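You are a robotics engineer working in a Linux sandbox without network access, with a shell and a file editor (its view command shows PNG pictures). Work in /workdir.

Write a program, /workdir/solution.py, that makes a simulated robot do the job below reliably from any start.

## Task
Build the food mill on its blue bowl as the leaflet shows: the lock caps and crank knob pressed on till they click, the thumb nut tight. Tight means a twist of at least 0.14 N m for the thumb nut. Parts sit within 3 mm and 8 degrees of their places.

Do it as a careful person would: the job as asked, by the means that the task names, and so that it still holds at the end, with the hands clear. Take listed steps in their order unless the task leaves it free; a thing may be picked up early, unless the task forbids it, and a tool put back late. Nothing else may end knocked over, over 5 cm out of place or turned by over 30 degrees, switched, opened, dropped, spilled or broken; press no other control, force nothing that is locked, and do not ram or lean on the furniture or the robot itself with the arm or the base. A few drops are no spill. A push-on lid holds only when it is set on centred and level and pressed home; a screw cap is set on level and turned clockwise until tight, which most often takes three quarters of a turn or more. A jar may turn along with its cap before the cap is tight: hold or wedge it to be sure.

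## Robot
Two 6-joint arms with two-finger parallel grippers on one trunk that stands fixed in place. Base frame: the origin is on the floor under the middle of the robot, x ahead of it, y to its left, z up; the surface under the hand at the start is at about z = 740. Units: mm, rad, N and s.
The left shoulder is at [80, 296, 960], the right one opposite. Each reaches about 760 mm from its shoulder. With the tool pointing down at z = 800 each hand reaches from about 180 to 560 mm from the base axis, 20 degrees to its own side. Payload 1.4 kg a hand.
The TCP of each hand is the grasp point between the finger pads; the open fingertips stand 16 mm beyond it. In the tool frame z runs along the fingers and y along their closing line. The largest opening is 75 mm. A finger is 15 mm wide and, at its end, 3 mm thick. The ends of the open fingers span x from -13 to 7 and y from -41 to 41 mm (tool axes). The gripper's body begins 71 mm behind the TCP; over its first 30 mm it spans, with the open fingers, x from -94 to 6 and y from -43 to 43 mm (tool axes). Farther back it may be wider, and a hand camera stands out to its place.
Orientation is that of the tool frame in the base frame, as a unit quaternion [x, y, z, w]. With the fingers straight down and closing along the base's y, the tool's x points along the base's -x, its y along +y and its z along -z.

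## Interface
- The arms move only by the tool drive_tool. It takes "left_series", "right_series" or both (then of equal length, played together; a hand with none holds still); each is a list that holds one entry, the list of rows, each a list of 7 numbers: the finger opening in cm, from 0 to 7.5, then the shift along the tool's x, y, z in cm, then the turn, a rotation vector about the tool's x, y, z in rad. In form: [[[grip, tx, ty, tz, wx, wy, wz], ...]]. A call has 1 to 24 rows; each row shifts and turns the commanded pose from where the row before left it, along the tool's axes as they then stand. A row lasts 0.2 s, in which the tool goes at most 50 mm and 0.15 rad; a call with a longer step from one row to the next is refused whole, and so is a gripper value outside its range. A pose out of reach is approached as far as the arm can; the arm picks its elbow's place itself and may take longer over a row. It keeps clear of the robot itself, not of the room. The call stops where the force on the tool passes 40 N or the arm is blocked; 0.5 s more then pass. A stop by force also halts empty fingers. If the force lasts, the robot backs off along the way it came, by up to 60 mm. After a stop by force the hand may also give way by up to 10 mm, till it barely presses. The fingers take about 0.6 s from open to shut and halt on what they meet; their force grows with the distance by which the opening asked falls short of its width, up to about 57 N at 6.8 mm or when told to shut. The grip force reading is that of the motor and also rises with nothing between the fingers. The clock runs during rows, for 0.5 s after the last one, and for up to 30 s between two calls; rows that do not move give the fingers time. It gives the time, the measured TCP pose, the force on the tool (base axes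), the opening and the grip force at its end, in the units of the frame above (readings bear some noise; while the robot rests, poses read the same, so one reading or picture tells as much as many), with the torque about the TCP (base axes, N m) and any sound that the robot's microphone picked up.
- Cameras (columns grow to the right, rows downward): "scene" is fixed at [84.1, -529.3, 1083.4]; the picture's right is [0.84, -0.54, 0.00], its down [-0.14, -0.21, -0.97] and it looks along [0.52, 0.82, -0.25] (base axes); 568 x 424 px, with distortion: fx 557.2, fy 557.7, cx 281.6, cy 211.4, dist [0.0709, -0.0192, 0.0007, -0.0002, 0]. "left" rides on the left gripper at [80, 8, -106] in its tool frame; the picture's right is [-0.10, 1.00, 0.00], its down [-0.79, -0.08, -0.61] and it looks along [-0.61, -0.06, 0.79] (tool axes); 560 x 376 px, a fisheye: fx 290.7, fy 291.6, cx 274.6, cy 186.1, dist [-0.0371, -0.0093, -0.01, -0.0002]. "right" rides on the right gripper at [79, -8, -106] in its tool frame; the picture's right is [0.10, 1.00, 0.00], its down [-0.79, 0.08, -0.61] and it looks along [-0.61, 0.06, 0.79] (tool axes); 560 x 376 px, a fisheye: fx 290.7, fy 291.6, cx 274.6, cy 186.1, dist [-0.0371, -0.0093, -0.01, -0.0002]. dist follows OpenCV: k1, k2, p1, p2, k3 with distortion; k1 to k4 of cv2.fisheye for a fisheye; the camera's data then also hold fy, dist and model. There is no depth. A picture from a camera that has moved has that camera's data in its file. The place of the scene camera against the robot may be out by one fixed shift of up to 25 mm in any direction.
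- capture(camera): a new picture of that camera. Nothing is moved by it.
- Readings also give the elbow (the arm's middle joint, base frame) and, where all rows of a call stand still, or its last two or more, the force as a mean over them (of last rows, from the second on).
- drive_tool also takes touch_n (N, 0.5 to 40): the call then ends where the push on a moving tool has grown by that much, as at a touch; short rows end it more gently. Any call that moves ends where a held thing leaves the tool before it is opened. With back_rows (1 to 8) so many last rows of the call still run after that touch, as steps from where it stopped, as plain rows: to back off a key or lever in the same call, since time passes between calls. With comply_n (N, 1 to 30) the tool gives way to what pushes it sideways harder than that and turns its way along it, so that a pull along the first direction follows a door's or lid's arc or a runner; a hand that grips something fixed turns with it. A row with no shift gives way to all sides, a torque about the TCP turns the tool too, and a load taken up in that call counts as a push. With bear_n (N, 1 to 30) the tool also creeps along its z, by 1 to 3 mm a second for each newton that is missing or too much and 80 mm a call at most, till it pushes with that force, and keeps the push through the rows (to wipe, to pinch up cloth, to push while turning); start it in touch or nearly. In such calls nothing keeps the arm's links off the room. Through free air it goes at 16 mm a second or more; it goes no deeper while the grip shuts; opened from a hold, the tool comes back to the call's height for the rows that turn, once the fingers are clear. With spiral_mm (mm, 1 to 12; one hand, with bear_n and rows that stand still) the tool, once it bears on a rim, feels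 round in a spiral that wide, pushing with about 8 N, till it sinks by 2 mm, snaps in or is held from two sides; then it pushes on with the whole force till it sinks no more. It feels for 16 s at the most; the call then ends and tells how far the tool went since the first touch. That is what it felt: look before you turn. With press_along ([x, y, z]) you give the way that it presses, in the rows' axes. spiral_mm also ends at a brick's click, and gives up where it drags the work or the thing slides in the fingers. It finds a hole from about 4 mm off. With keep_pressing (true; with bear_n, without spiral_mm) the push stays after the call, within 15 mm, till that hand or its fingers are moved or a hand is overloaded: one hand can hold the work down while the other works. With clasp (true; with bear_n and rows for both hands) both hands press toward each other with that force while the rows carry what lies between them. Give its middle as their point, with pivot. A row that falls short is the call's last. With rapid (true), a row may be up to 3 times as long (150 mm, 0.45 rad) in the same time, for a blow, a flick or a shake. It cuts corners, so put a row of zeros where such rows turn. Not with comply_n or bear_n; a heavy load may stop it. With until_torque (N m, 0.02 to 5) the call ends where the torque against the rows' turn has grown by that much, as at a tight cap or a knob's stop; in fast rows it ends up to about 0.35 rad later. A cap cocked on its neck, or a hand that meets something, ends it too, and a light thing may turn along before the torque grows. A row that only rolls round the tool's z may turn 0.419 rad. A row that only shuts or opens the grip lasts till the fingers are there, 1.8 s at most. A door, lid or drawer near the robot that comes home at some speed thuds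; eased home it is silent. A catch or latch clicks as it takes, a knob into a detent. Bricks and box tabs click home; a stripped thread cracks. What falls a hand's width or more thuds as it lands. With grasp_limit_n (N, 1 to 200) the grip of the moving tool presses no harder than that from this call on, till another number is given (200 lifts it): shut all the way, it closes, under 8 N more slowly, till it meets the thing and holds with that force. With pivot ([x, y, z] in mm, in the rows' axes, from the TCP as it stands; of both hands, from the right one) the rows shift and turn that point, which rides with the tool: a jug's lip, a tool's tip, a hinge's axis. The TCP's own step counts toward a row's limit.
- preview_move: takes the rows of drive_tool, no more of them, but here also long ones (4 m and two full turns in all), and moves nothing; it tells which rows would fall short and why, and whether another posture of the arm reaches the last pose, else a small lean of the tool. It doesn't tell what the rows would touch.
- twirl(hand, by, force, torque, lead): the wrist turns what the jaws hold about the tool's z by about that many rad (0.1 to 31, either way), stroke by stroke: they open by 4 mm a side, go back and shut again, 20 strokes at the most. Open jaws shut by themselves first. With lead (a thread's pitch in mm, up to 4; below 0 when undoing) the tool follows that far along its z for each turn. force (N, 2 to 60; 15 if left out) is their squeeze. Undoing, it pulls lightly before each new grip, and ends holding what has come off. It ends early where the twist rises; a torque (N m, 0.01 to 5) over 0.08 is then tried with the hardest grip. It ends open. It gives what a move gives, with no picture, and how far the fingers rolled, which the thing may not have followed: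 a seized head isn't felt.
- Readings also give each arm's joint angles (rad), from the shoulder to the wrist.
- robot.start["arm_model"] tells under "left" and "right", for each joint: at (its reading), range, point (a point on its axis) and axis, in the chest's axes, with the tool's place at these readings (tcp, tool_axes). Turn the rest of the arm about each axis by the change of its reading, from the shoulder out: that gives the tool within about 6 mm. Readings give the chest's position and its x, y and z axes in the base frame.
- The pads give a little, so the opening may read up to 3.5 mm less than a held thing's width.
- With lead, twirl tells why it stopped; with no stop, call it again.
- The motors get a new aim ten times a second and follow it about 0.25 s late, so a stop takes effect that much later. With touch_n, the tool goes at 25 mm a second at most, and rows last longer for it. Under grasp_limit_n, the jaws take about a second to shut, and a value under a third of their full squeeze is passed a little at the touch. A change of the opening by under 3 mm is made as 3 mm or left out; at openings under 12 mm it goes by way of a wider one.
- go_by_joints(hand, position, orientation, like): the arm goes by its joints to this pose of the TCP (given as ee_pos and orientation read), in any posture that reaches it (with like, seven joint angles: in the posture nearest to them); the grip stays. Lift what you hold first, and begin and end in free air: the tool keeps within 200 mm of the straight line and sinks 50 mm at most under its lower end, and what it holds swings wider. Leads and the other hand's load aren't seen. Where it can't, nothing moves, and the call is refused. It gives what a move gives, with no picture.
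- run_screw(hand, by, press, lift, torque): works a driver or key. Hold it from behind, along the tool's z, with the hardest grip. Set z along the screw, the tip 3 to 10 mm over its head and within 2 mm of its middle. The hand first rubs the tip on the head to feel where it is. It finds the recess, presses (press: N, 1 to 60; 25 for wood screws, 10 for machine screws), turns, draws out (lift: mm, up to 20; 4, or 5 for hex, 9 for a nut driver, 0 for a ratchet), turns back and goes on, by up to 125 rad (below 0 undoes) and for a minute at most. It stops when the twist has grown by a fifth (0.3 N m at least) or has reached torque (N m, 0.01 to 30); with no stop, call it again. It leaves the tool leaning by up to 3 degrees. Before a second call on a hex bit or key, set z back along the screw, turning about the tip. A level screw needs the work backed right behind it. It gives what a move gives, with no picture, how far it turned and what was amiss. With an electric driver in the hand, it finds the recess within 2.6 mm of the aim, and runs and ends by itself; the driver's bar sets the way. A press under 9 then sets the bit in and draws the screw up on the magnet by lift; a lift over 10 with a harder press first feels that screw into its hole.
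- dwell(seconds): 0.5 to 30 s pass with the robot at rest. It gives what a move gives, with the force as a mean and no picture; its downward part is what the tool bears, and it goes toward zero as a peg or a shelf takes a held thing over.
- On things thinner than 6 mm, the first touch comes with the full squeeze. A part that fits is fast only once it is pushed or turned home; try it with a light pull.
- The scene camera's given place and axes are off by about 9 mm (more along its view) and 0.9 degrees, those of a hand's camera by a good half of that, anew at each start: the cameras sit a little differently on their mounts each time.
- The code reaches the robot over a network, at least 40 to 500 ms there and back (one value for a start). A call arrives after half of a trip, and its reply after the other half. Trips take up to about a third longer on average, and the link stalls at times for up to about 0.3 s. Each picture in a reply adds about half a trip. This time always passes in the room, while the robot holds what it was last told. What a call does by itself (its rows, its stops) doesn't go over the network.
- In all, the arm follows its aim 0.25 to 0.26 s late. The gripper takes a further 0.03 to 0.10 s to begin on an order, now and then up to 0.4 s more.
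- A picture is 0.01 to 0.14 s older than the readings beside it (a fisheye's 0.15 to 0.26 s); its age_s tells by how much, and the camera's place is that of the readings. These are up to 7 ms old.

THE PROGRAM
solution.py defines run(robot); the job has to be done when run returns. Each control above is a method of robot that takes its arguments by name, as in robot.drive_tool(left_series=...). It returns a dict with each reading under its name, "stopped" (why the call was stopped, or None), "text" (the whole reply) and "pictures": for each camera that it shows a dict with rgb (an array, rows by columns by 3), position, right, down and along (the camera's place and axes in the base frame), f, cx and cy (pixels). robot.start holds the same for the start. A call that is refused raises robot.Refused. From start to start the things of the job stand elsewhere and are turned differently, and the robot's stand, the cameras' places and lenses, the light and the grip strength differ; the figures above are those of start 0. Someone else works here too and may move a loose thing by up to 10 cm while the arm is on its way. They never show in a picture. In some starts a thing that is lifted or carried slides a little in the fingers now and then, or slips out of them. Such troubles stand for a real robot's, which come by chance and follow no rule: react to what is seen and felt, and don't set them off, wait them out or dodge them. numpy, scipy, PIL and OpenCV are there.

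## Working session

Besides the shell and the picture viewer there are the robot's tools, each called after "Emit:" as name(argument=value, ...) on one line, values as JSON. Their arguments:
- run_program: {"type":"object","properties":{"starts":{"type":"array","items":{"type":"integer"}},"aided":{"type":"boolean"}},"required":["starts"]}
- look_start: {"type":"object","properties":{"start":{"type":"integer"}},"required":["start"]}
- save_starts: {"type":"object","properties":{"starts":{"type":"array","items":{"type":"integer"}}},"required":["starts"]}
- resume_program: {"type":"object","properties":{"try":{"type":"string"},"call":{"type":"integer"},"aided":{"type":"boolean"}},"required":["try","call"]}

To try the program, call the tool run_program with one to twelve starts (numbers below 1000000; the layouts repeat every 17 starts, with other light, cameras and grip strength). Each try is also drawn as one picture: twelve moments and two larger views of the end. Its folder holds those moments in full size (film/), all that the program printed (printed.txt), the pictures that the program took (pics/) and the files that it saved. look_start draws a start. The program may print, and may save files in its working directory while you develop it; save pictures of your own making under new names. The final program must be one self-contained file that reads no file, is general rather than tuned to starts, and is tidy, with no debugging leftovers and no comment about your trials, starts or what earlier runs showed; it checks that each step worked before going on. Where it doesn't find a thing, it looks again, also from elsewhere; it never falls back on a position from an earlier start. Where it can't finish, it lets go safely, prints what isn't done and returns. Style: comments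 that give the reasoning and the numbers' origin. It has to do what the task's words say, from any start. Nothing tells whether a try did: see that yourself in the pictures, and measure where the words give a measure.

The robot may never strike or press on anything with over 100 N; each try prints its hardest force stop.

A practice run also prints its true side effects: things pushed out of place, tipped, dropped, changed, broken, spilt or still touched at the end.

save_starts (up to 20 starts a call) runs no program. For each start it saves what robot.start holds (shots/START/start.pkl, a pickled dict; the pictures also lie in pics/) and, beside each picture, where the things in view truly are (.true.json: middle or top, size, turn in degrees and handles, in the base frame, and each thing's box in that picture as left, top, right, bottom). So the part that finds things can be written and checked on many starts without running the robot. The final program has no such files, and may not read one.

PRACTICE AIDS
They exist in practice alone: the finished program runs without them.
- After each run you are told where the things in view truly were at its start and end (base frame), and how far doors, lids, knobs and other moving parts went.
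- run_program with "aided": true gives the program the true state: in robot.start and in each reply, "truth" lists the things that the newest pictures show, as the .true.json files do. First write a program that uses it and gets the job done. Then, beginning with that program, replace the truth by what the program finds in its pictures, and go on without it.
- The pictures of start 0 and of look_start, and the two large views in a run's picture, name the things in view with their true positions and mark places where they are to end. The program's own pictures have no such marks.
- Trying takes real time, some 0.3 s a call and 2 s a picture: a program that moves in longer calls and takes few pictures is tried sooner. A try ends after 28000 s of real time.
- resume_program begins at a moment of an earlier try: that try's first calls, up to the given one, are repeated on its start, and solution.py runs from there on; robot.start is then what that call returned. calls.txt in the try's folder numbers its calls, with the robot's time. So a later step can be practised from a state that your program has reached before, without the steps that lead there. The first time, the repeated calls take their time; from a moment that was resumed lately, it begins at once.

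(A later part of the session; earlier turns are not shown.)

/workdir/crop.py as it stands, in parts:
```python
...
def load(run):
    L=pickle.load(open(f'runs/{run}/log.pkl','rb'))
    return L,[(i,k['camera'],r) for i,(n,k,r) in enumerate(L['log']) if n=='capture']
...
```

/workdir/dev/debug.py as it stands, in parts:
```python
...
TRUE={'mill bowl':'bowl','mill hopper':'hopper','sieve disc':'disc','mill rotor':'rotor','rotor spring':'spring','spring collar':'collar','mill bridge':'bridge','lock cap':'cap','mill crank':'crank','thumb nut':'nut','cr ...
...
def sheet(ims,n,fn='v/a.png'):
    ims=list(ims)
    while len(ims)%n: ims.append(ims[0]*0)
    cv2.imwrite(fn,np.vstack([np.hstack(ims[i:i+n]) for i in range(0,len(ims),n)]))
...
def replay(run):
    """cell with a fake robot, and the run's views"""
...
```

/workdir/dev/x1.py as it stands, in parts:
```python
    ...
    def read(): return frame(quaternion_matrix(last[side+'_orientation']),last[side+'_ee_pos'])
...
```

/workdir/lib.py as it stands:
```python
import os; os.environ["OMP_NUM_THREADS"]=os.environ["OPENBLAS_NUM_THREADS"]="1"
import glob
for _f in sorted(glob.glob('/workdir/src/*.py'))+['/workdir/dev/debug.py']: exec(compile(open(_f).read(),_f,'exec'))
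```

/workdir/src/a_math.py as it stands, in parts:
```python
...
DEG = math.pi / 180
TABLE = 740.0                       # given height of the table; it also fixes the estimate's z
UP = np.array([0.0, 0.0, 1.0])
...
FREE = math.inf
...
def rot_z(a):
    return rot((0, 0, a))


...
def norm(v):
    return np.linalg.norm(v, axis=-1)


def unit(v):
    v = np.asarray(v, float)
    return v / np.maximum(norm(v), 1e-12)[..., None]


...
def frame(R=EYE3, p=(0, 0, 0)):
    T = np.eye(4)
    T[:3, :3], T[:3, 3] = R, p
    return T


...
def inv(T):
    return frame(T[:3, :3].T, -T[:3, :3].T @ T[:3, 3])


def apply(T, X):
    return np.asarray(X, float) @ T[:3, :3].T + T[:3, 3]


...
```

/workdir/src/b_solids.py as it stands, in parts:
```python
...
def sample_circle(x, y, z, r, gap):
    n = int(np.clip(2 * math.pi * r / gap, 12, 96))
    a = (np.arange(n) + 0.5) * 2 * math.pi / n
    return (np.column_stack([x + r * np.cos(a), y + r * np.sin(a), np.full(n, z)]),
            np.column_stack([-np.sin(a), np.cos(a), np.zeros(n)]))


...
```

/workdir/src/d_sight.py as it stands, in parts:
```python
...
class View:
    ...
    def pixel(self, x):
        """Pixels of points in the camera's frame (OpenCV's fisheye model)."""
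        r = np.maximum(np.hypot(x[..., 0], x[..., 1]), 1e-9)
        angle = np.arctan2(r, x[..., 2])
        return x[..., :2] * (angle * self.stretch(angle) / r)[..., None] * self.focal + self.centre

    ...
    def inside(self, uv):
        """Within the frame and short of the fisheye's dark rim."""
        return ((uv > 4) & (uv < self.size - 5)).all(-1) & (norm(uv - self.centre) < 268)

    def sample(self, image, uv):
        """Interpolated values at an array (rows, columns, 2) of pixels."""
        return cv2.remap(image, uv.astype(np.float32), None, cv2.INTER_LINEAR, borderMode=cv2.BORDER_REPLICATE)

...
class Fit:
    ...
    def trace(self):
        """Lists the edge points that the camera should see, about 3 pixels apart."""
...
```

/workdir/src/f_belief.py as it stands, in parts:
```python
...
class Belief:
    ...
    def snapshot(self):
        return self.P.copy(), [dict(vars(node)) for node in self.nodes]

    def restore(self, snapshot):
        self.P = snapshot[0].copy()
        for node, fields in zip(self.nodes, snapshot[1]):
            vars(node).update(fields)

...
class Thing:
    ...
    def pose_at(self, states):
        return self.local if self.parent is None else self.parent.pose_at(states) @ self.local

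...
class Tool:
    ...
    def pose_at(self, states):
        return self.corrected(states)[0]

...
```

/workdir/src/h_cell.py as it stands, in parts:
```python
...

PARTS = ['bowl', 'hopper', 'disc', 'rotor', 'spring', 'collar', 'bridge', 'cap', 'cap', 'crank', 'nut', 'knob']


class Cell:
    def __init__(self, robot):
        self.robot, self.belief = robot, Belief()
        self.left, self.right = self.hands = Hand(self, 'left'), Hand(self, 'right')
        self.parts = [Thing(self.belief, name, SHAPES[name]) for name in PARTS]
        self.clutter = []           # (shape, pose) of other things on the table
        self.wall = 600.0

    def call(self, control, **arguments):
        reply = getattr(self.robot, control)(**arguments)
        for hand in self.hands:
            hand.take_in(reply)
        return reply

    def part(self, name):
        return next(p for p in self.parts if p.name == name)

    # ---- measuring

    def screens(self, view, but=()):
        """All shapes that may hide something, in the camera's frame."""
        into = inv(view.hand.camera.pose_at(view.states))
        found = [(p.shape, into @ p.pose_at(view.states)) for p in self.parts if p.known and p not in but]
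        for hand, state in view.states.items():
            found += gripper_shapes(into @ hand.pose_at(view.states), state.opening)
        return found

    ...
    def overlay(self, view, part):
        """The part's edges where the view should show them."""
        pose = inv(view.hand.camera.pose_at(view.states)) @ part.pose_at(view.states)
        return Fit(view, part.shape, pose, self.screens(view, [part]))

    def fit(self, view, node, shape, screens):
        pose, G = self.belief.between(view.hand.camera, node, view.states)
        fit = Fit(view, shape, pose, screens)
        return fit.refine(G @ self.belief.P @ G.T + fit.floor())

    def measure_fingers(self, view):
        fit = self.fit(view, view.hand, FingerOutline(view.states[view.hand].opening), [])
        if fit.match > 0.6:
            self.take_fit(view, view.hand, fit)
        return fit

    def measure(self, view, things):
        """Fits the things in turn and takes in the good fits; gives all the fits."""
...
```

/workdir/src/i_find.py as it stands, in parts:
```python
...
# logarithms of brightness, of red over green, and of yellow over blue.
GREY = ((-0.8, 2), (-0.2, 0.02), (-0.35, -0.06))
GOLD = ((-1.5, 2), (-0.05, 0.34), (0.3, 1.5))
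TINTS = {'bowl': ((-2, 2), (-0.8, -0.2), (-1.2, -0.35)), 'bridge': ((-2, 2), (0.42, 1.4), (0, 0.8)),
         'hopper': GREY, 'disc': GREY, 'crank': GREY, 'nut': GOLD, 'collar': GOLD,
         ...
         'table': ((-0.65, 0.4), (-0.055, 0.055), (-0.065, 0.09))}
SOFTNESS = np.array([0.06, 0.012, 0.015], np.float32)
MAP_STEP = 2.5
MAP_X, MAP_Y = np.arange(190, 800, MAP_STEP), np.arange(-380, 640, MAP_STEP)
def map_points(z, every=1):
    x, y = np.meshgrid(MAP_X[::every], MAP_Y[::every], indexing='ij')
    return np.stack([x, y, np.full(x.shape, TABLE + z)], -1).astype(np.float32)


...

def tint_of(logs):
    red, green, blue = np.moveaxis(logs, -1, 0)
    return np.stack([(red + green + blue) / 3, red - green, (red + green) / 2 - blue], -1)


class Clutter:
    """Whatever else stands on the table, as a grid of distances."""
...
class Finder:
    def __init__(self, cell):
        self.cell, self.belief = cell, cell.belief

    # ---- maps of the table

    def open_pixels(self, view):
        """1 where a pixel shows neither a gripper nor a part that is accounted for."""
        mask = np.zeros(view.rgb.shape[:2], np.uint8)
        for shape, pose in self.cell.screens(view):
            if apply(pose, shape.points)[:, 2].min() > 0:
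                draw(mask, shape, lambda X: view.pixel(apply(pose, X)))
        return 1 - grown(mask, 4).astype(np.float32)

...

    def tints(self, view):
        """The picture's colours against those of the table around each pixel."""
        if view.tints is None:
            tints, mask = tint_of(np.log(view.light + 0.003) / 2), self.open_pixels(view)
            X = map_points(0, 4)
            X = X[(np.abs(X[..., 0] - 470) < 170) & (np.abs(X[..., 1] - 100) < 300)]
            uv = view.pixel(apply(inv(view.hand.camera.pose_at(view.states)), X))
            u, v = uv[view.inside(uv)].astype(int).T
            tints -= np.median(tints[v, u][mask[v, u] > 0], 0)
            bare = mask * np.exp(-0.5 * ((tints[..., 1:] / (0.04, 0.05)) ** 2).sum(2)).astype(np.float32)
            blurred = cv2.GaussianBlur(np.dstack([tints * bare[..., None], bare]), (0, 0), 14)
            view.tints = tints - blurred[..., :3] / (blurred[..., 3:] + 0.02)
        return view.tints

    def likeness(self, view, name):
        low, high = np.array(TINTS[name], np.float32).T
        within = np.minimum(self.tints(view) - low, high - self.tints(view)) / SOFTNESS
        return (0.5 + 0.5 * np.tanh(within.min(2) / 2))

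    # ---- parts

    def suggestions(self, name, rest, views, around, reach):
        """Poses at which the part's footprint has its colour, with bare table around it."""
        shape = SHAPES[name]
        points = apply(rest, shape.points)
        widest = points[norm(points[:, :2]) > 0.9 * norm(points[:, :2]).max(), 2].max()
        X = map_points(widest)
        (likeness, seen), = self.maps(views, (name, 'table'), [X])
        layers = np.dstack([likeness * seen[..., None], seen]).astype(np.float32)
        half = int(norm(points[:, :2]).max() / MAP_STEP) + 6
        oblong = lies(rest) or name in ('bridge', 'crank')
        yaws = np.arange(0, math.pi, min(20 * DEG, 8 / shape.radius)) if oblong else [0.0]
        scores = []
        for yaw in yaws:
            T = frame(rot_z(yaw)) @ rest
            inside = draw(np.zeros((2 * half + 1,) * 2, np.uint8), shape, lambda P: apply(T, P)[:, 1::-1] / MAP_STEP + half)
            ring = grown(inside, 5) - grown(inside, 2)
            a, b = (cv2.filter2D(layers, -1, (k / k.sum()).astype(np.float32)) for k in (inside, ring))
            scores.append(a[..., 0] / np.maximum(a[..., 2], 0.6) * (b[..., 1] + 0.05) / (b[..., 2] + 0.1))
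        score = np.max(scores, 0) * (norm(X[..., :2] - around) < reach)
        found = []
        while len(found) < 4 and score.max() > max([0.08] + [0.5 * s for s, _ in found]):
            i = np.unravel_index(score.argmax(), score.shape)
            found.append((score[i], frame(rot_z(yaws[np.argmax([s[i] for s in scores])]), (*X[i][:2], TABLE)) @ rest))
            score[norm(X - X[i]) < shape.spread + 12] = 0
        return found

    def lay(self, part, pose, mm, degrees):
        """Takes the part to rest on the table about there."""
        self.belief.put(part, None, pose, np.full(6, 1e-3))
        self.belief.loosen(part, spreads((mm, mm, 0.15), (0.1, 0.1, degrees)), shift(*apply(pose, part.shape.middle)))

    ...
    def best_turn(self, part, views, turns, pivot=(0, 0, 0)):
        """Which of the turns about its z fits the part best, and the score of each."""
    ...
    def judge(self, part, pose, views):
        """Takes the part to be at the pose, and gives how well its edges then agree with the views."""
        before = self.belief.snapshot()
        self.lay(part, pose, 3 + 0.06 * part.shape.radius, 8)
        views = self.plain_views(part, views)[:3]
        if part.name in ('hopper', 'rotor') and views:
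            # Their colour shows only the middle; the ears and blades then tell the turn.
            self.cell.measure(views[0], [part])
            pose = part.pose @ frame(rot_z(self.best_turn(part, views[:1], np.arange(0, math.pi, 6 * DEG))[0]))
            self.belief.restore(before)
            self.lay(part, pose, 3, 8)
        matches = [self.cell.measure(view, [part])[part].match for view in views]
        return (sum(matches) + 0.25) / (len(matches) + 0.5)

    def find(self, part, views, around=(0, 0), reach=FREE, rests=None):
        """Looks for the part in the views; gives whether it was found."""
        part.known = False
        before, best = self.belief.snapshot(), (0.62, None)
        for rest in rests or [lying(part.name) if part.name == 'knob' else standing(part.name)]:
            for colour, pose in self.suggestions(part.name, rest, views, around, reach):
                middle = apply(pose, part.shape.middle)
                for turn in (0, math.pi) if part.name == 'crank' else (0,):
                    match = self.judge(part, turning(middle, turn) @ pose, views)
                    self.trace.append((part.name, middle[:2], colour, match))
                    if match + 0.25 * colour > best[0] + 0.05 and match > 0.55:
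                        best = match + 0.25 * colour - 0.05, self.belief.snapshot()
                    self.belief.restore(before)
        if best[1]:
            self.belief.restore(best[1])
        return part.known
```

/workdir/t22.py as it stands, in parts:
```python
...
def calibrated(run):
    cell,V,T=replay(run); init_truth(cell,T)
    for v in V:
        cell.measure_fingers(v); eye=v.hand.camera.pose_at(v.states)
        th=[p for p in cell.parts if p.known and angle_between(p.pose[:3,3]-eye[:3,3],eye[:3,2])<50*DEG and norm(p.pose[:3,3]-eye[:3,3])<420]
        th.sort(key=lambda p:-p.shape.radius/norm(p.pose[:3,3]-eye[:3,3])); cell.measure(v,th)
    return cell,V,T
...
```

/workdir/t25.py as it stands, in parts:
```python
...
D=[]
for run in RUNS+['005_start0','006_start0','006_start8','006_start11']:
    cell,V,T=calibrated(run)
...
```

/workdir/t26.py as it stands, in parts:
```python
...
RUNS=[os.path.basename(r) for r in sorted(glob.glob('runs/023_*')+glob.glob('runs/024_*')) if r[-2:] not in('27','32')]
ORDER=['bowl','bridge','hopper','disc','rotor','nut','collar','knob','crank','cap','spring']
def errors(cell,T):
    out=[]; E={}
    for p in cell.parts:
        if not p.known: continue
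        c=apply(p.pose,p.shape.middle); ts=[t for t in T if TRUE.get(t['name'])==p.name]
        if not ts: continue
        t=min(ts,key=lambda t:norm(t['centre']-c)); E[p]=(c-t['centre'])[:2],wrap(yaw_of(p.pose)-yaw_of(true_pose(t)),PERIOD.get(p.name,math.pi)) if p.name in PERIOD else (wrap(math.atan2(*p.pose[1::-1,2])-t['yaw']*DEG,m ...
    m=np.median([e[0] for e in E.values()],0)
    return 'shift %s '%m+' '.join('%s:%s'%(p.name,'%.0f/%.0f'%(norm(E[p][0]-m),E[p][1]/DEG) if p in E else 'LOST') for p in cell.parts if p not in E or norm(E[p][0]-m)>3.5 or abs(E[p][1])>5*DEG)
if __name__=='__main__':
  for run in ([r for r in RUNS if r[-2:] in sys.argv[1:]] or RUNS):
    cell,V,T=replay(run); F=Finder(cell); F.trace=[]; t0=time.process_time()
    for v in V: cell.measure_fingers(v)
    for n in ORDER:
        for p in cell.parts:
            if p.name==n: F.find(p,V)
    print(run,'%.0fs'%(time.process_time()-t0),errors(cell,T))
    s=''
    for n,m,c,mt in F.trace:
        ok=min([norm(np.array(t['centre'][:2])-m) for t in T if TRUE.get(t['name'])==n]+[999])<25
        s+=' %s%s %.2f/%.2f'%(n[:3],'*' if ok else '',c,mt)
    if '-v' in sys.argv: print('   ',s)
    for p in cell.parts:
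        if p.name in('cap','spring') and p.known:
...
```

View /workdir/v/a.png

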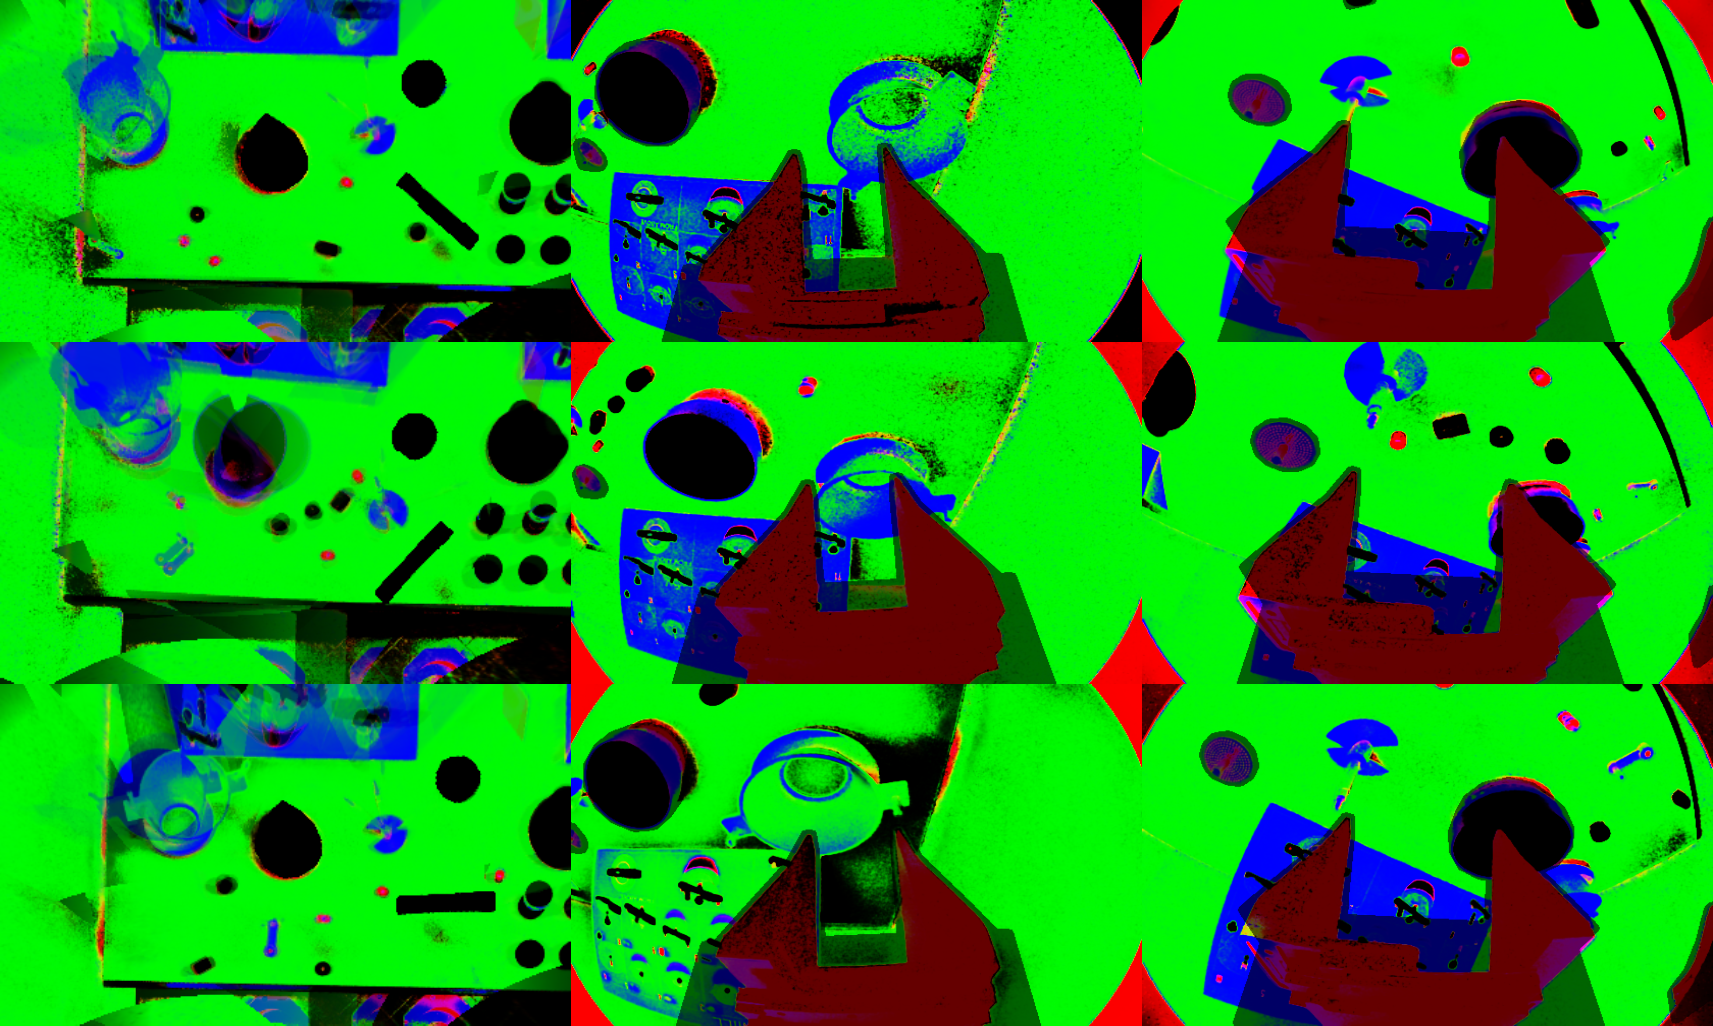

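```bash
cd /workdir && python - <<'E'
s=open('src/i_find.py').read()
a=s.index("TINTS = {"); b=s.index("SOFTNESS")
s=s[:a]+'''ANY = (-9, 9)
TINTS = {'bowl': (ANY, (-0.8, -0.2), (-1.2, -0.35)), 'bridge': (ANY, (0.42, 1.4), (0, 0.8)),
         'hopper': GREY, 'disc': GREY, 'crank': GREY, 'rotor': GREY, 'nut': GOLD, 'collar': GOLD,
         'knob': ((-2, -0.15), (0.07, 0.38), (0.04, 0.4)), 'cap': ((-3, -0.8), (-0.3, 0.08), (-0.35, 0.1)),
         'spring': ((-1.15, -0.3), (-0.3, 0.06), (-0.35, 0.06)),
         'table': ((-0.65, 0.4), (-0.055, 0.055), (-0.06, 0.1)), 'shade': ((-3, -0.15), ANY, ANY)}
'''+s[b:]
s=s.replace("(-0.35, -0.06))\nGOLD","(-0.35, -0.055))\nGOLD")
a=s.index("    def tints("); b=s.index("    def likeness(")
s=s[:a]+'''    def table_tint(self, views):
        """The usual colour in a stretch that is table wherever the robot stands."""
        X = map_points(0, 4)
        X = X[(np.abs(X[..., 0] - 480) < 140) & (np.abs(X[..., 1] - 100) < 280)]
        samples = []
        for view in views:
            uv = view.pixel(apply(inv(view.hand.camera.pose_at(view.states)), X))
            u, v = uv[view.inside(uv)].astype(int).T
            samples.append(tint_of(view.light[v, u])[self.open_pixels(view)[v, u] > 0])
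        return np.median(np.vstack(samples), 0)

    def tints(self, view):
        """The picture's colours against those of the bare table around each pixel."""
        if view.tints is None:
            tints = tint_of(view.light) - self.table_tints[view.hand]
            bare = self.open_pixels(view) * np.exp(-0.5 * ((tints / (0.7, 0.03, 0.035)) ** 2).sum(2))
            layers = np.dstack([tints * bare[..., None], bare]).astype(np.float32)
            local = cv2.GaussianBlur(layers, (0, 0), 14) + 0.03 * layers.mean((0, 1)) + (0, 0, 0, 1e-6)
            view.tints = (tints - local[..., :3] / local[..., 3:]).astype(np.float32)
        return view.tints

'''+s[b:]
s=s.replace('''def tint_of(logs):
    red, green, blue = np.moveaxis(logs, -1, 0)''','''def tint_of(light):
    red, green, blue = np.moveaxis(np.log(light + 0.003) / 2, -1, 0)''')
s=s.replace("self.cell, self.belief = cell, cell.belief\n","self.cell, self.belief = cell, cell.belief\n        self.table_tints = {}\n")
s=s.replace("score = np.max(scores, 0) * (norm(X[..., :2] - around) < reach)","score = np.max(scores, 0) * (norm(X[..., :2] - around) < reach) * self.cell.on_table(X, -8)")
s=s.replace("    # ---- parts\n",'''    def measure_table(self, views):
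        """Finds the table's near edge, where its colour ends, and its left edge: a dark gap
        right in front of the wall."""
        (likeness, seen), = self.maps(views, ('table', 'shade'), [map_points(0)])
        middle = np.abs(MAP_Y - 100) < 200
        bare = (likeness[..., 0] * seen)[:, middle].sum(1) / (seen[:, middle].sum(1) + 1)
        self.cell.front = MAP_X[(bare < 0.5) & (MAP_X < 400)].max(initial=MAP_X[0]) + MAP_STEP
        rows = (MAP_X > self.cell.front + 10) & (MAP_X < 620)
        shade = (likeness[..., 1] * seen)[rows].sum(0) / (seen[rows].sum(0) + 10)
        line = np.convolve(shade, [1 / 4] * 4 + [-1 / 4] * 4, 'same') * (MAP_Y > NEAREST_WALL) * (MAP_Y < 625)
        if line.max() > 0.25:
            self.cell.wall = MAP_Y[line.argmax()]
        self.trace.append(('edge',(self.cell.front,self.cell.wall),line.max(),np.sort(line[np.abs(MAP_Y-MAP_Y[line.argmax()])>15])[-1]))
        return line.max() > 0.25

    def map_clutter(self, views):
        """Marks as taken the space that no view sees through to the table, up to 60 mm high."""
        grids = [map_points(z, 2) for z in np.arange(2.5, 60, 5)]
        maps = self.maps(views, ['table'], grids)
        taken = np.stack([(likeness[..., 0] < 0.12) & (seen > 0.9) for likeness, seen in maps], -1)
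        taken = np.logical_and.accumulate(taken, -1) & self.cell.on_table(grids[0], 10)[..., None]
        taken = ndimage.binary_opening(taken, np.ones((3, 3, 1)))
        for part in self.cell.parts:
            if part.known:      # its shadow is no obstacle
                taken[norm(grids[0] - apply(part.pose, part.shape.middle) * (1, 1, 0) - TABLE * UP) < min(part.shape.spread + 14, 75)] = False
        self.cell.clutter = [(Clutter(np.pad(taken, ((0, 0), (0, 0), (0, 6))), 2 * MAP_STEP), np.eye(4))]

    # ---- parts
''')
a=s.index("        if part.name in ('hopper', 'rotor') and views:"); b=s.index("        matches = [")
s=s[:a]+'''        if part.name in ('hopper', 'rotor') and views:
            # Their colour shows only the middle; the ears and blades then tell the turn.
            for view in views:
                self.cell.measure(view, [part])
            pose = part.pose @ frame(rot_z(self.best_turn(part, views, np.arange(0, math.pi, 6 * DEG))[0]))
            self.belief.restore(before)
            self.lay(part, pose, 3, 8)
'''+s[b:]
s=s.replace("self.belief.snapshot(), (0.62, None)","self.belief.snapshot(), (0.0, None)")
s=s.replace('''                    if match + 0.25 * colour > best[0] + 0.05 and match > 0.55:
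                        best = match + 0.25 * colour - 0.05, self.belief.snapshot()''','''                    if match > 0.65 and match + colour > best[0]:
                        best = match + colour, self.belief.snapshot()''')
s=s.replace("max([0.08] + [0.5 * s","max([0.2] + [0.6 * s")
s+='''
    def find_all(self, views):
        """Looks for each missing part, the plainest first: they calibrate the views for the rest."""
        for _ in range(2):
            for name in ('bowl', 'bridge', 'disc', 'hopper', 'rotor', 'nut', 'collar', 'knob', 'crank', 'cap', 'spring'):
                if name == 'hopper':
                    self.measure_table(views)
                for part in self.cell.parts:
                    if part.name == name and not part.known:
                        self.find(part, views)
        return [part for part in self.cell.parts if not part.known]
'''
open('src/i_find.py','w').write(s)
s=open('src/h_cell.py').read()
s=s.replace("        self.wall = 600.0\n","        self.front, self.wall = 200.0, NEAREST_WALL       # the table's near and left edges\n")
s=s.replace("'nut', 'knob']\n","'nut', 'knob']\nNEAREST_WALL = 365.0                # until it is seen: the left shoulder itself needs this much room\n")
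s=s.replace("    # ---- measuring\n","""    def on_table(self, X, margin):
        wall = self.wall if self.wall > NEAREST_WALL else FREE
        return (X[..., 0] > self.front + margin) & (X[..., 1] < wall - margin)

    # ---- measuring
""")
open('src/h_cell.py','w').write(s)
s=open('t26.py').read()
s=s.replace("""    for n in ORDER:
        for p in cell.parts:
            if p.name==n: F.find(p,V)
""","""    for h in cell.hands: F.table_tints[h]=F.table_tint([v for v in V if v.hand is h])
    F.find_all(V); an=[t['centre'] for t in T if 'annatto' in t['name']][0]
""").replace("errors(cell,T))\n","errors(cell,T),'edge',cell.front-an[0]+142,cell.wall-an[1]-766,np.array([x[2:] for x in F.trace if x[0]=='edge'][-1]))\n")
a=s.index("    for p in cell.parts:\n        if p.name in('cap'"); s=s[:a]
s=s.replace("        ok=min","        if n=='edge': continue\n        ok=min").replace("        s+=' %s%s","        if (ok and (mt<.72 or c<.4)) or (not ok and mt>.6): s+=' %s%s").replace("if '-v' in sys.argv: ","")
open('t26.py','w').write(s)
E
(python t26.py 17 18 19 20 21 22 23 > v/o1.txt &  python t26.py 24 25 26 28 29 30 31 33 > v/o2.txt; wait); cat v/o1.txt v/o2.txt
```

```text
023_start17 11s shift [-4.69  0.37] spring:LOST crank:LOST edge -7.0 2.5 [0.76 0.08]
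     cap 0.45/0.69 cap 0.45/0.71 cra 0.56/0.62
023_start18 11s shift [-3.8  -1.56] hopper:4/-1 spring:LOST crank:LOST edge -2.0 -4.0 [0.48 0.08]
     cra 0.51/0.61 cap 0.38/0.88 cap 0.39/0.88 cra 0.51/0.60
023_start19 10s shift [-2.17 -1.56] spring:LOST edge -2.0 -4.0 [0.51 0.09]
     cra* 0.76/0.57 cra 0.50/0.61 cap 0.36/0.84 spr 0.75/0.62 spr 0.70/0.60 spr 0.75/0.62 spr 0.70/0.60
023_start20 8s shift [-1.72 -4.39] spring:406/0 edge -0.5 -4.0 [0.68 0.08]
     dis 0.47/0.63 cra* 0.71/0.59 spr 0.75/0.68
023_start21 9s shift [ 6.99 -3.91] hopper:8/-1 spring:LOST crank:4/-2 edge 8.0 -1.5 [0.61 0.08]
     hop 0.55/0.72 cra* 0.66/0.58
023_start22 10s shift [-0.08 -6.18] spring:LOST edge 0.5 -6.5 [0.55 0.06]
     cra* 0.75/0.58
023_start23 10s shift [ 3.87 -0.37] hopper:4/-0 spring:LOST edge 5.5 -1.5 [0.54 0.06]
     hop 0.57/0.73 cra* 0.72/0.55 cra 0.51/0.61 cra 0.51/0.61 cra 0.49/0.61
023_start24 10s shift [-7.26  0.69] nut:4/0 knob:LOST edge -8.5 0.0 [0.76 0.06]
     kno* 0.53/0.54 cra* 0.71/0.58 kno* 0.53/0.52
023_start25 11s shift [-3.97 -0.31] rotor:LOST edge -4.5 -1.5 [0.47 0.06]
     nut* 0.76/0.70 col* 0.64/0.70 cra* 0.73/0.54 cra* 0.73/0.70
024_start26 13s shift [-2.87 -1.09] disc:8/0 rotor:LOST crank:LOST nut:LOST edge -1.0 -0.5 [0.55 0.03]
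     dis* 0.75/0.70 rot* 0.53/0.62 nut* 0.51/0.64 col* 0.41/0.66 kno* 0.65/0.69 kno 0.40/0.68 cra* 0.54/0.44 cra* 0.54/0.56 cap* 0.48/0.67 cap* 0.47/0.68 rot* 0.54/0.60 nut* 0.53/0.61 cra* 0.54/0.44 cra* 0.54/0.56
024_start28 9s shift [-7.59 -1.22] spring:LOST edge -7.0 -4.0 [0.61 0.06]
     cra* 0.74/0.60 cra 0.51/0.61 cra 0.48/0.62
024_start29 11s shift [-4.74  1.55] spring:LOST edge -4.5 -1.5 [0.54 0.11]
     cra* 0.61/0.56 spr 0.79/0.63 spr 0.70/0.64 spr 0.79/0.63 spr 0.70/0.64
024_start30 9s shift [-4.39  1.55] hopper:4/-0 spring:LOST edge -4.5 -1.5 [0.56 0.13]
     nut 0.50/0.61 cra 0.46/0.61 cra* 0.46/0.61 cap 0.38/0.65
024_start31 11s shift [-4.72 -1.24] hopper:4/0 spring:LOST edge -4.5 -4.0 [0.54 0.06]
     cra* 0.70/0.53
024_start33 11s shift [ 0.57 -4.63] spring:LOST edge 0.5 -4.0 [0.68 0.06]
     cra* 0.74/0.55
```

```bash
cd /workdir && sed -i "s/'spring': ((-1.15, -0.3), (-0.3, 0.06), (-0.35, 0.06))/'spring': ((-1.3, -0.25), (-0.3, 0.04), (-0.35, -0.035))/" src/i_find.py && cat > t28.py <<'E'
from t26 import *
run=[r for r in RUNS if r[-2:] in sys.argv[1:]][0]
cell,V,T=replay(run); F=Finder(cell); F.trace=[]
for v in V: print('%.2f'%cell.measure_fingers(v).match,end=' ')
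for h in cell.hands: F.table_tints[h]=F.table_tint([v for v in V if v.hand is h])
m0=Cell.measure
def measure(self,view,things):
    f=m0(self,view,things)
    if '-v' in sys.argv: print(things[0].name,V.index(view),'%.2f %.2f'%(f[things[0]].match,f[things[0]].seen),end=' | ')
    return f
Cell.measure=measure
F.find_all(V); print(errors(cell,T))
for h in cell.hands: print(h.errors[:18]/h.chain.SPREAD)
ims=[]
for v in V:
    fits={p:cell.overlay(v,p) for p in cell.parts if p.known}; ims.append(overlay(v,fits,1))
sheet(ims,3)
E
python t28.py 26 -v | cut -c1-1500
```

```text
0.98 0.97 1.00 0.96 0.99 0.95 1.00 0.96 bowl 6 0.69 0.97 | bowl 2 0.88 0.95 | bowl 5 0.82 1.00 | bridge 4 0.96 0.89 | disc 5 0.81 1.00 | disc 7 0.45 1.00 | disc 3 0.63 1.00 | disc 0 0.57 1.00 | hopper 1 0.72 1.00 | hopper 2 0.67 0.92 | hopper 3 0.70 0.85 | hopper 1 0.83 1.00 | hopper 2 0.74 0.97 | hopper 3 0.82 0.77 | hopper 6 0.18 1.00 | hopper 5 0.25 0.67 | hopper 7 0.36 0.84 | hopper 6 0.16 1.00 | hopper 5 0.17 0.67 | hopper 7 0.21 0.77 | hopper 5 0.18 0.82 | hopper 5 0.18 0.88 | rotor 7 0.52 1.00 | rotor 3 0.63 1.00 | rotor 0 0.25 0.84 | rotor 7 0.75 1.00 | rotor 3 0.90 1.00 | rotor 0 0.27 0.84 | rotor 6 0.17 1.00 | rotor 5 0.24 1.00 | rotor 7 0.24 1.00 | rotor 6 0.12 1.00 | rotor 5 0.10 1.00 | rotor 7 0.21 1.00 | rotor 7 0.30 1.00 | rotor 1 0.30 0.90 | rotor 6 0.22 0.44 | rotor 7 0.26 1.00 | rotor 1 0.31 0.91 | rotor 6 0.29 0.54 | rotor 6 0.24 1.00 | rotor 1 0.29 1.00 | rotor 7 0.30 0.96 | rotor 6 0.26 1.00 | rotor 1 0.29 1.00 | rotor 7 0.31 0.92 | nut 4 0.53 1.00 | nut 3 0.82 1.00 | nut 4 0.42 1.00 | collar 4 0.55 1.00 | collar 3 0.57 1.00 | collar 7 0.45 0.76 | collar 4 0.49 1.00 | collar 3 0.85 1.00 | collar 7 0.90 1.00 | collar 0 0.31 1.00 | knob 7 0.78 1.00 | knob 3 0.94 1.00 | knob 0 0.45 1.00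 | knob 0 0.56 0.83 | knob 0 0.77 0.75 | crank 7 0.36 1.00 | crank 4 0.36 0.45 | crank 3 0.41 1.00 | crank 7 0.28 1.00 | crank 4 0.26 0.53 | crank 3 0.42 1.00 | crank 0 0.58 1.00 | crank 3 0.33 1.00 | crank 6 0.37 1.00 | crank 0 0.83 1.00 | crank 3 0.49 1.00 | crank 6 0.39 1.0
[-0.73  0.21 -0.05  1.98  0.21 -0.94  0.27  0.05  0.75  0.41  0.47  0.28  0.02  2.05 -0.66  0.31 -0.7  -0.79]
[ 0.69 -0.83 -0.38 -0.31 -0.39 -1.85  0.18  0.37  0.97  0.   -0.15  0.53  0.24 -1.46 -0.37 -0.14 -2.49 -0.19]
```

View /workdir/v/a.png

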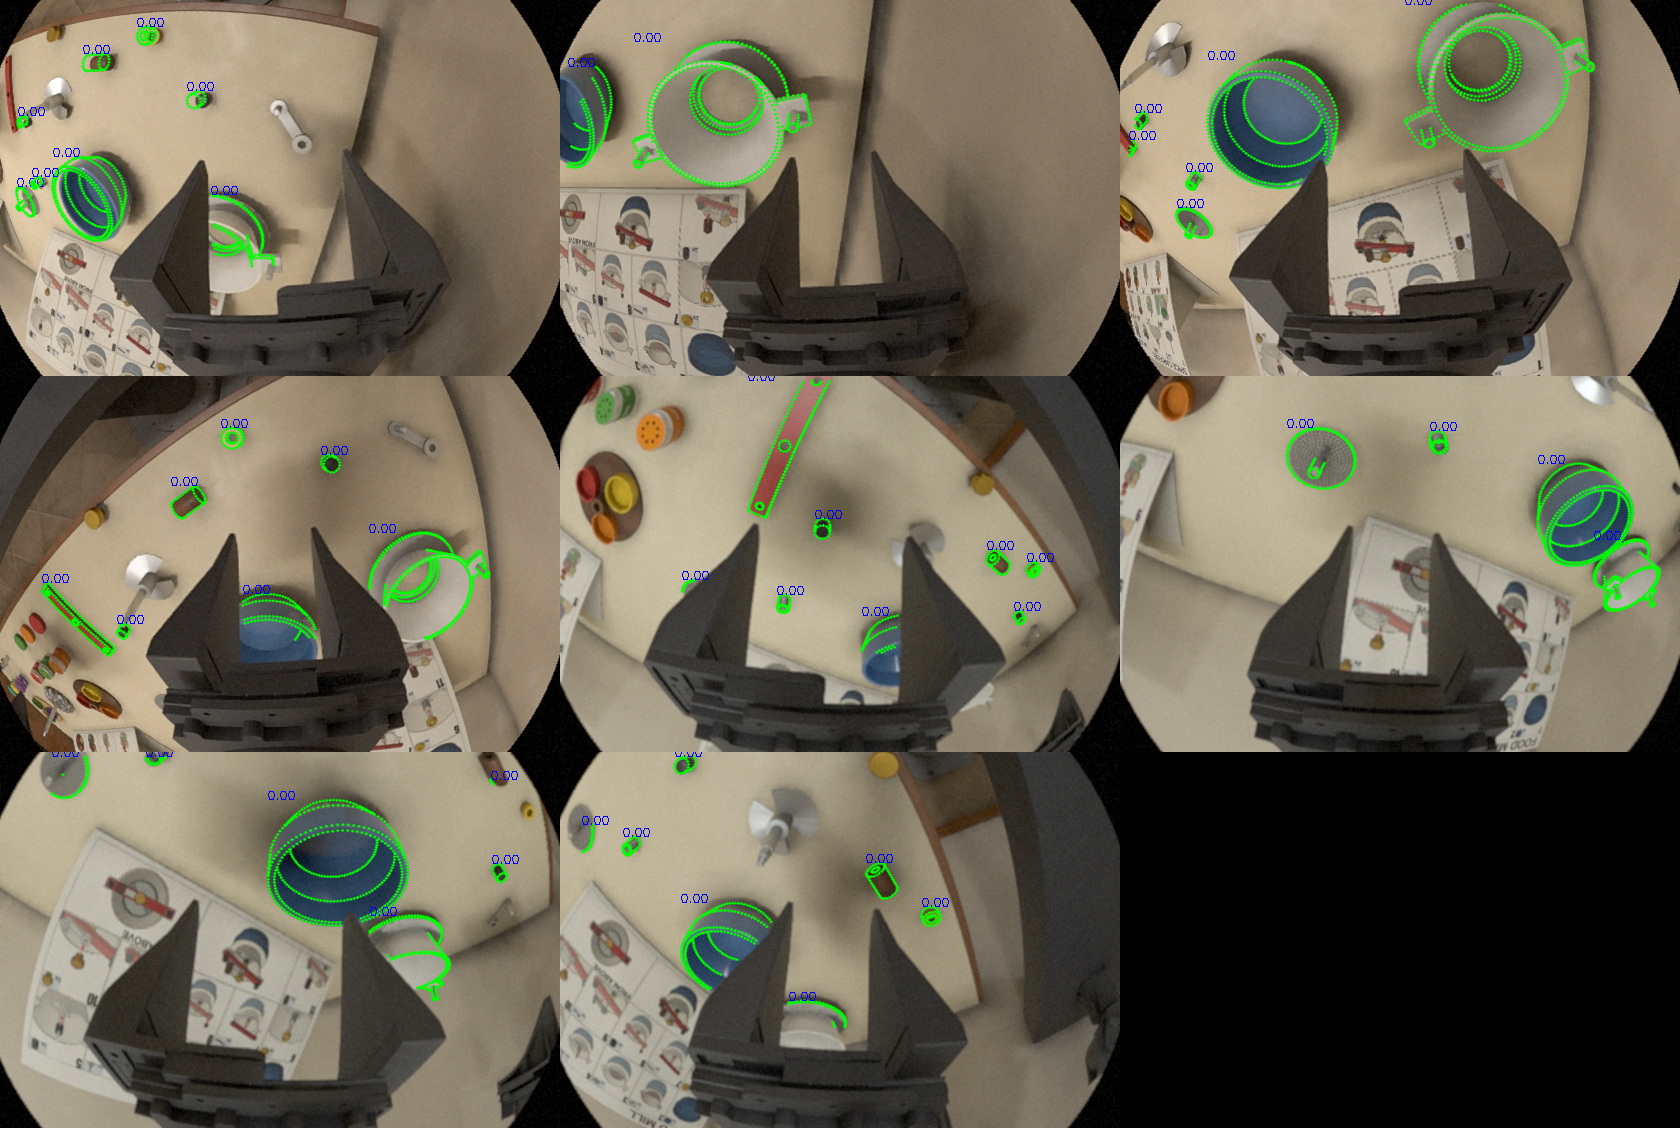

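```bash
cd /workdir && python - <<'E'
s=open('t26.py').read()
s=s.replace("t0=time.process_time()\n","t0=time.process_time()\n    if run.endswith('26'): V=V[1:]\n")
s=s.replace("        if (ok and","        ALL.append((n,ok,c,mt,run[-2:]))\n        if (ok and").replace("if __name__=='__main__':","ALL=[]\nif __name__=='__main__':")
s=s.replace("    print('   ',s)\n","")+"  pickle.dump(ALL,open('v/all%s.pkl'%sys.argv[1],'wb'))\n"
open('t26.py','w').write(s)
E
cat > t29.py <<'E'
from lib import *
A=sum([pickle.load(open(f,'rb')) for f in glob.glob('v/all*.pkl')],[])
for n in TRUE.values():
    t={}
    for a in A:
        if a[0]==n and a[1] and a[3]>t.get(a[4],(0,0))[1]: t[a[4]]=a[2:4]
    f=sorted({(round(a[3],2),round(float(a[2]),2)) for a in A if a[0]==n and not a[1]})[::-1][:4]
    t=np.array(list(t.values())); print('%-7s'%n,'true colour',np.sort(t[:,0])[[0,1,-1]],'match',np.sort(t[:,1])[[0,1,2,-1]],'false',[(float(a),b) for a,b in f])
E
(python t26.py 17 18 19 20 21 22 23 > v/o1.txt &  python t26.py 24 25 26 28 29 30 31 33 > v/o2.txt; wait); cat v/o1.txt v/o2.txt; python t29.py
```

```text
023_start17 13s shift [-4.67  0.18] crank:LOST edge -7.0 0.0 [0.76 0.08]
023_start18 13s shift [-3.57 -1.33] hopper:4/-1 crank:LOST edge -2.0 -4.0 [0.48 0.08]
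023_start19 11s shift [-2.29 -1.57]  edge -2.0 -4.0 [0.51 0.1 ]
023_start20 10s shift [-1.69 -5.89] hopper:4/-1 edge -0.5 -6.5 [0.68 0.09]
023_start21 10s shift [ 7.33 -3.87] hopper:7/-1 spring:5/0 crank:4/-1 edge 8.0 -1.5 [0.61 0.07]
023_start22 11s shift [-0.07 -6.18]  edge 0.5 -6.5 [0.55 0.06]
023_start23 10s shift [ 4.01 -0.3 ]  edge 5.5 -1.5 [0.54 0.05]
023_start24 12s shift [-7.26  0.69] nut:4/0 knob:LOST edge -8.5 0.0 [0.76 0.06]
023_start25 14s shift [-4.36 -0.67] rotor:LOST edge -4.5 -4.0 [0.47 0.06]
024_start26 11s shift [-3.53 -2.02] hopper:4/1 disc:8/0 edge -1.0 -0.5 [0.72 0.01]
024_start28 11s shift [-7.43 -1.01]  edge -7.0 -1.5 [0.61 0.06]
024_start29 12s shift [-5.12  1.63]  edge -4.5 -1.5 [0.55 0.11]
024_start30 11s shift [-4.59  1.24] hopper:4/-0 edge -4.5 -1.5 [0.56 0.13]
024_start31 11s shift [-4.86 -1.37] hopper:4/0 edge -4.5 -4.0 [0.54 0.06]
024_start33 11s shift [ 0.54 -4.79]  edge 0.5 -4.0 [0.68 0.06]
bowl    true colour [0.46 0.47 0.65] match [0.74 0.75 0.76 0.8 ] false [(0.48, 0.56)]
hopper  true colour [0.42 0.43 0.61] match [0.72 0.74 0.74 0.78] false [(0.73, 0.57), (0.72, 0.55), (0.5, 0.44), (0.5, 0.39)]
disc    true colour [0.67 0.72 0.81] match [0.71 0.76 0.79 0.9 ] false [(0.63, 0.47), (0.57, 0.55), (0.55, 0.57), (0.55, 0.54)]
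rotor   true colour [0.44 0.47 0.59] match [0.75 0.76 0.77 0.83] false [(0.51, 0.33), (0.5, 0.54), (0.5, 0.53), (0.5, 0.5)]
spring  true colour [0.42 0.46 0.68] match [0.65 0.78 0.8  0.87] false [(0.64, 0.41), (0.62, 0.36), (0.61, 0.39), (0.61, 0.37)]
collar  true colour [0.48 0.64 0.8 ] match [0.7  0.79 0.84 0.91] false [(0.51, 0.4), (0.46, 0.52)]
bridge  true colour [0.48 0.53 0.76] match [0.81 0.85 0.87 0.9 ] false [(0.48, 0.42)]
cap     true colour [0.53 0.54 0.67] match [0.81 0.82 0.83 0.88] false [(0.88, 0.39), (0.88, 0.38), (0.84, 0.36), (0.71, 0.45)]
crank   true colour [0.46 0.52 0.76] match [0.7  0.71 0.73 0.83] false [(0.62, 0.48), (0.61, 0.51), (0.61, 0.5), (0.61, 0.49)]
nut     true colour [0.52 0.73 0.81] match [0.7  0.72 0.74 0.86] false [(0.61, 0.5), (0.5, 0.52), (0.49, 0.51), (0.48, 0.33)]
knob    true colour [0.53 0.63 0.71] match [0.54 0.72 0.72 0.87] false [(0.57, 0.39), (0.55, 0.41), (0.54, 0.49), (0.5, 0.44)]
```

```bash
cd /workdir && cat > t30.py <<'E'
from t23 import *
R=[]; hexs=[]
for run in RUNS+['005_start0','006_start0','006_start8','006_start11']:
    cell,V,T=calibrated(run); p=cell.part('knob')
    for v in V:
        f=cell.fit(v,p,p.shape,cell.screens(v,[p]))
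        if f.seen<0.9 or f.scale>1.35 or len(f.X)<10: continue
        eye=inv(f.pose)[:3,3]; end=0 if eye[2]<15 else 1; face=np.array([0,0,31.5*end]); c=abs(unit(eye-face)[2])
        if c<0.25: continue
        g=lambda rs: v.sample(v.light,v.pixel(apply(f.pose,np.vstack([sample_circle(0,0,face[2],r,1)[0] for r in rs])))[None]).mean()
        cc=v.pixel(apply(f.pose,face)); r=int(22/f.scale)
        R.append((end,c,f.scale,g((1,2.2))/g((6.5,8)),f.match,cv2.resize(cv2.getRectSubPix(np.uint8(255*(v.rgb[:,:,::-1]/255)**.7),(2*r,2*r),tuple(cc)),(100,100),interpolation=cv2.INTER_CUBIC)))
    c=cell.part('crank')
    for v in V:
        f=cell.fit(v,c,c.shape,cell.screens(v,[c]))
        if f.seen>.9 and f.scale<.95 and f.match>.7:
            g=np.stack([*np.meshgrid(np.linspace(-14,14,100),np.linspace(14,-14,100)),np.full((100,100),10)],-1)
            hexs.append((f.scale,v.sample(v.rgb,v.pixel(apply(f.pose,g)))[:,:,::-1]))
R.sort(key=lambda r:(r[0],-r[1])); ims=[]
for e,c,s,q,m,im in R:
    cv2.putText(im,'%s%.2f q%.2f'%('BS'[e],c,q),(0,10),0,.38,(255,255,255)); ims.append(im)
hexs.sort(key=lambda h:h[0]); sheet(ims+[h[1] for h in hexs[:8]],14)
E
python t30.py
```

```text
(no output)
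```

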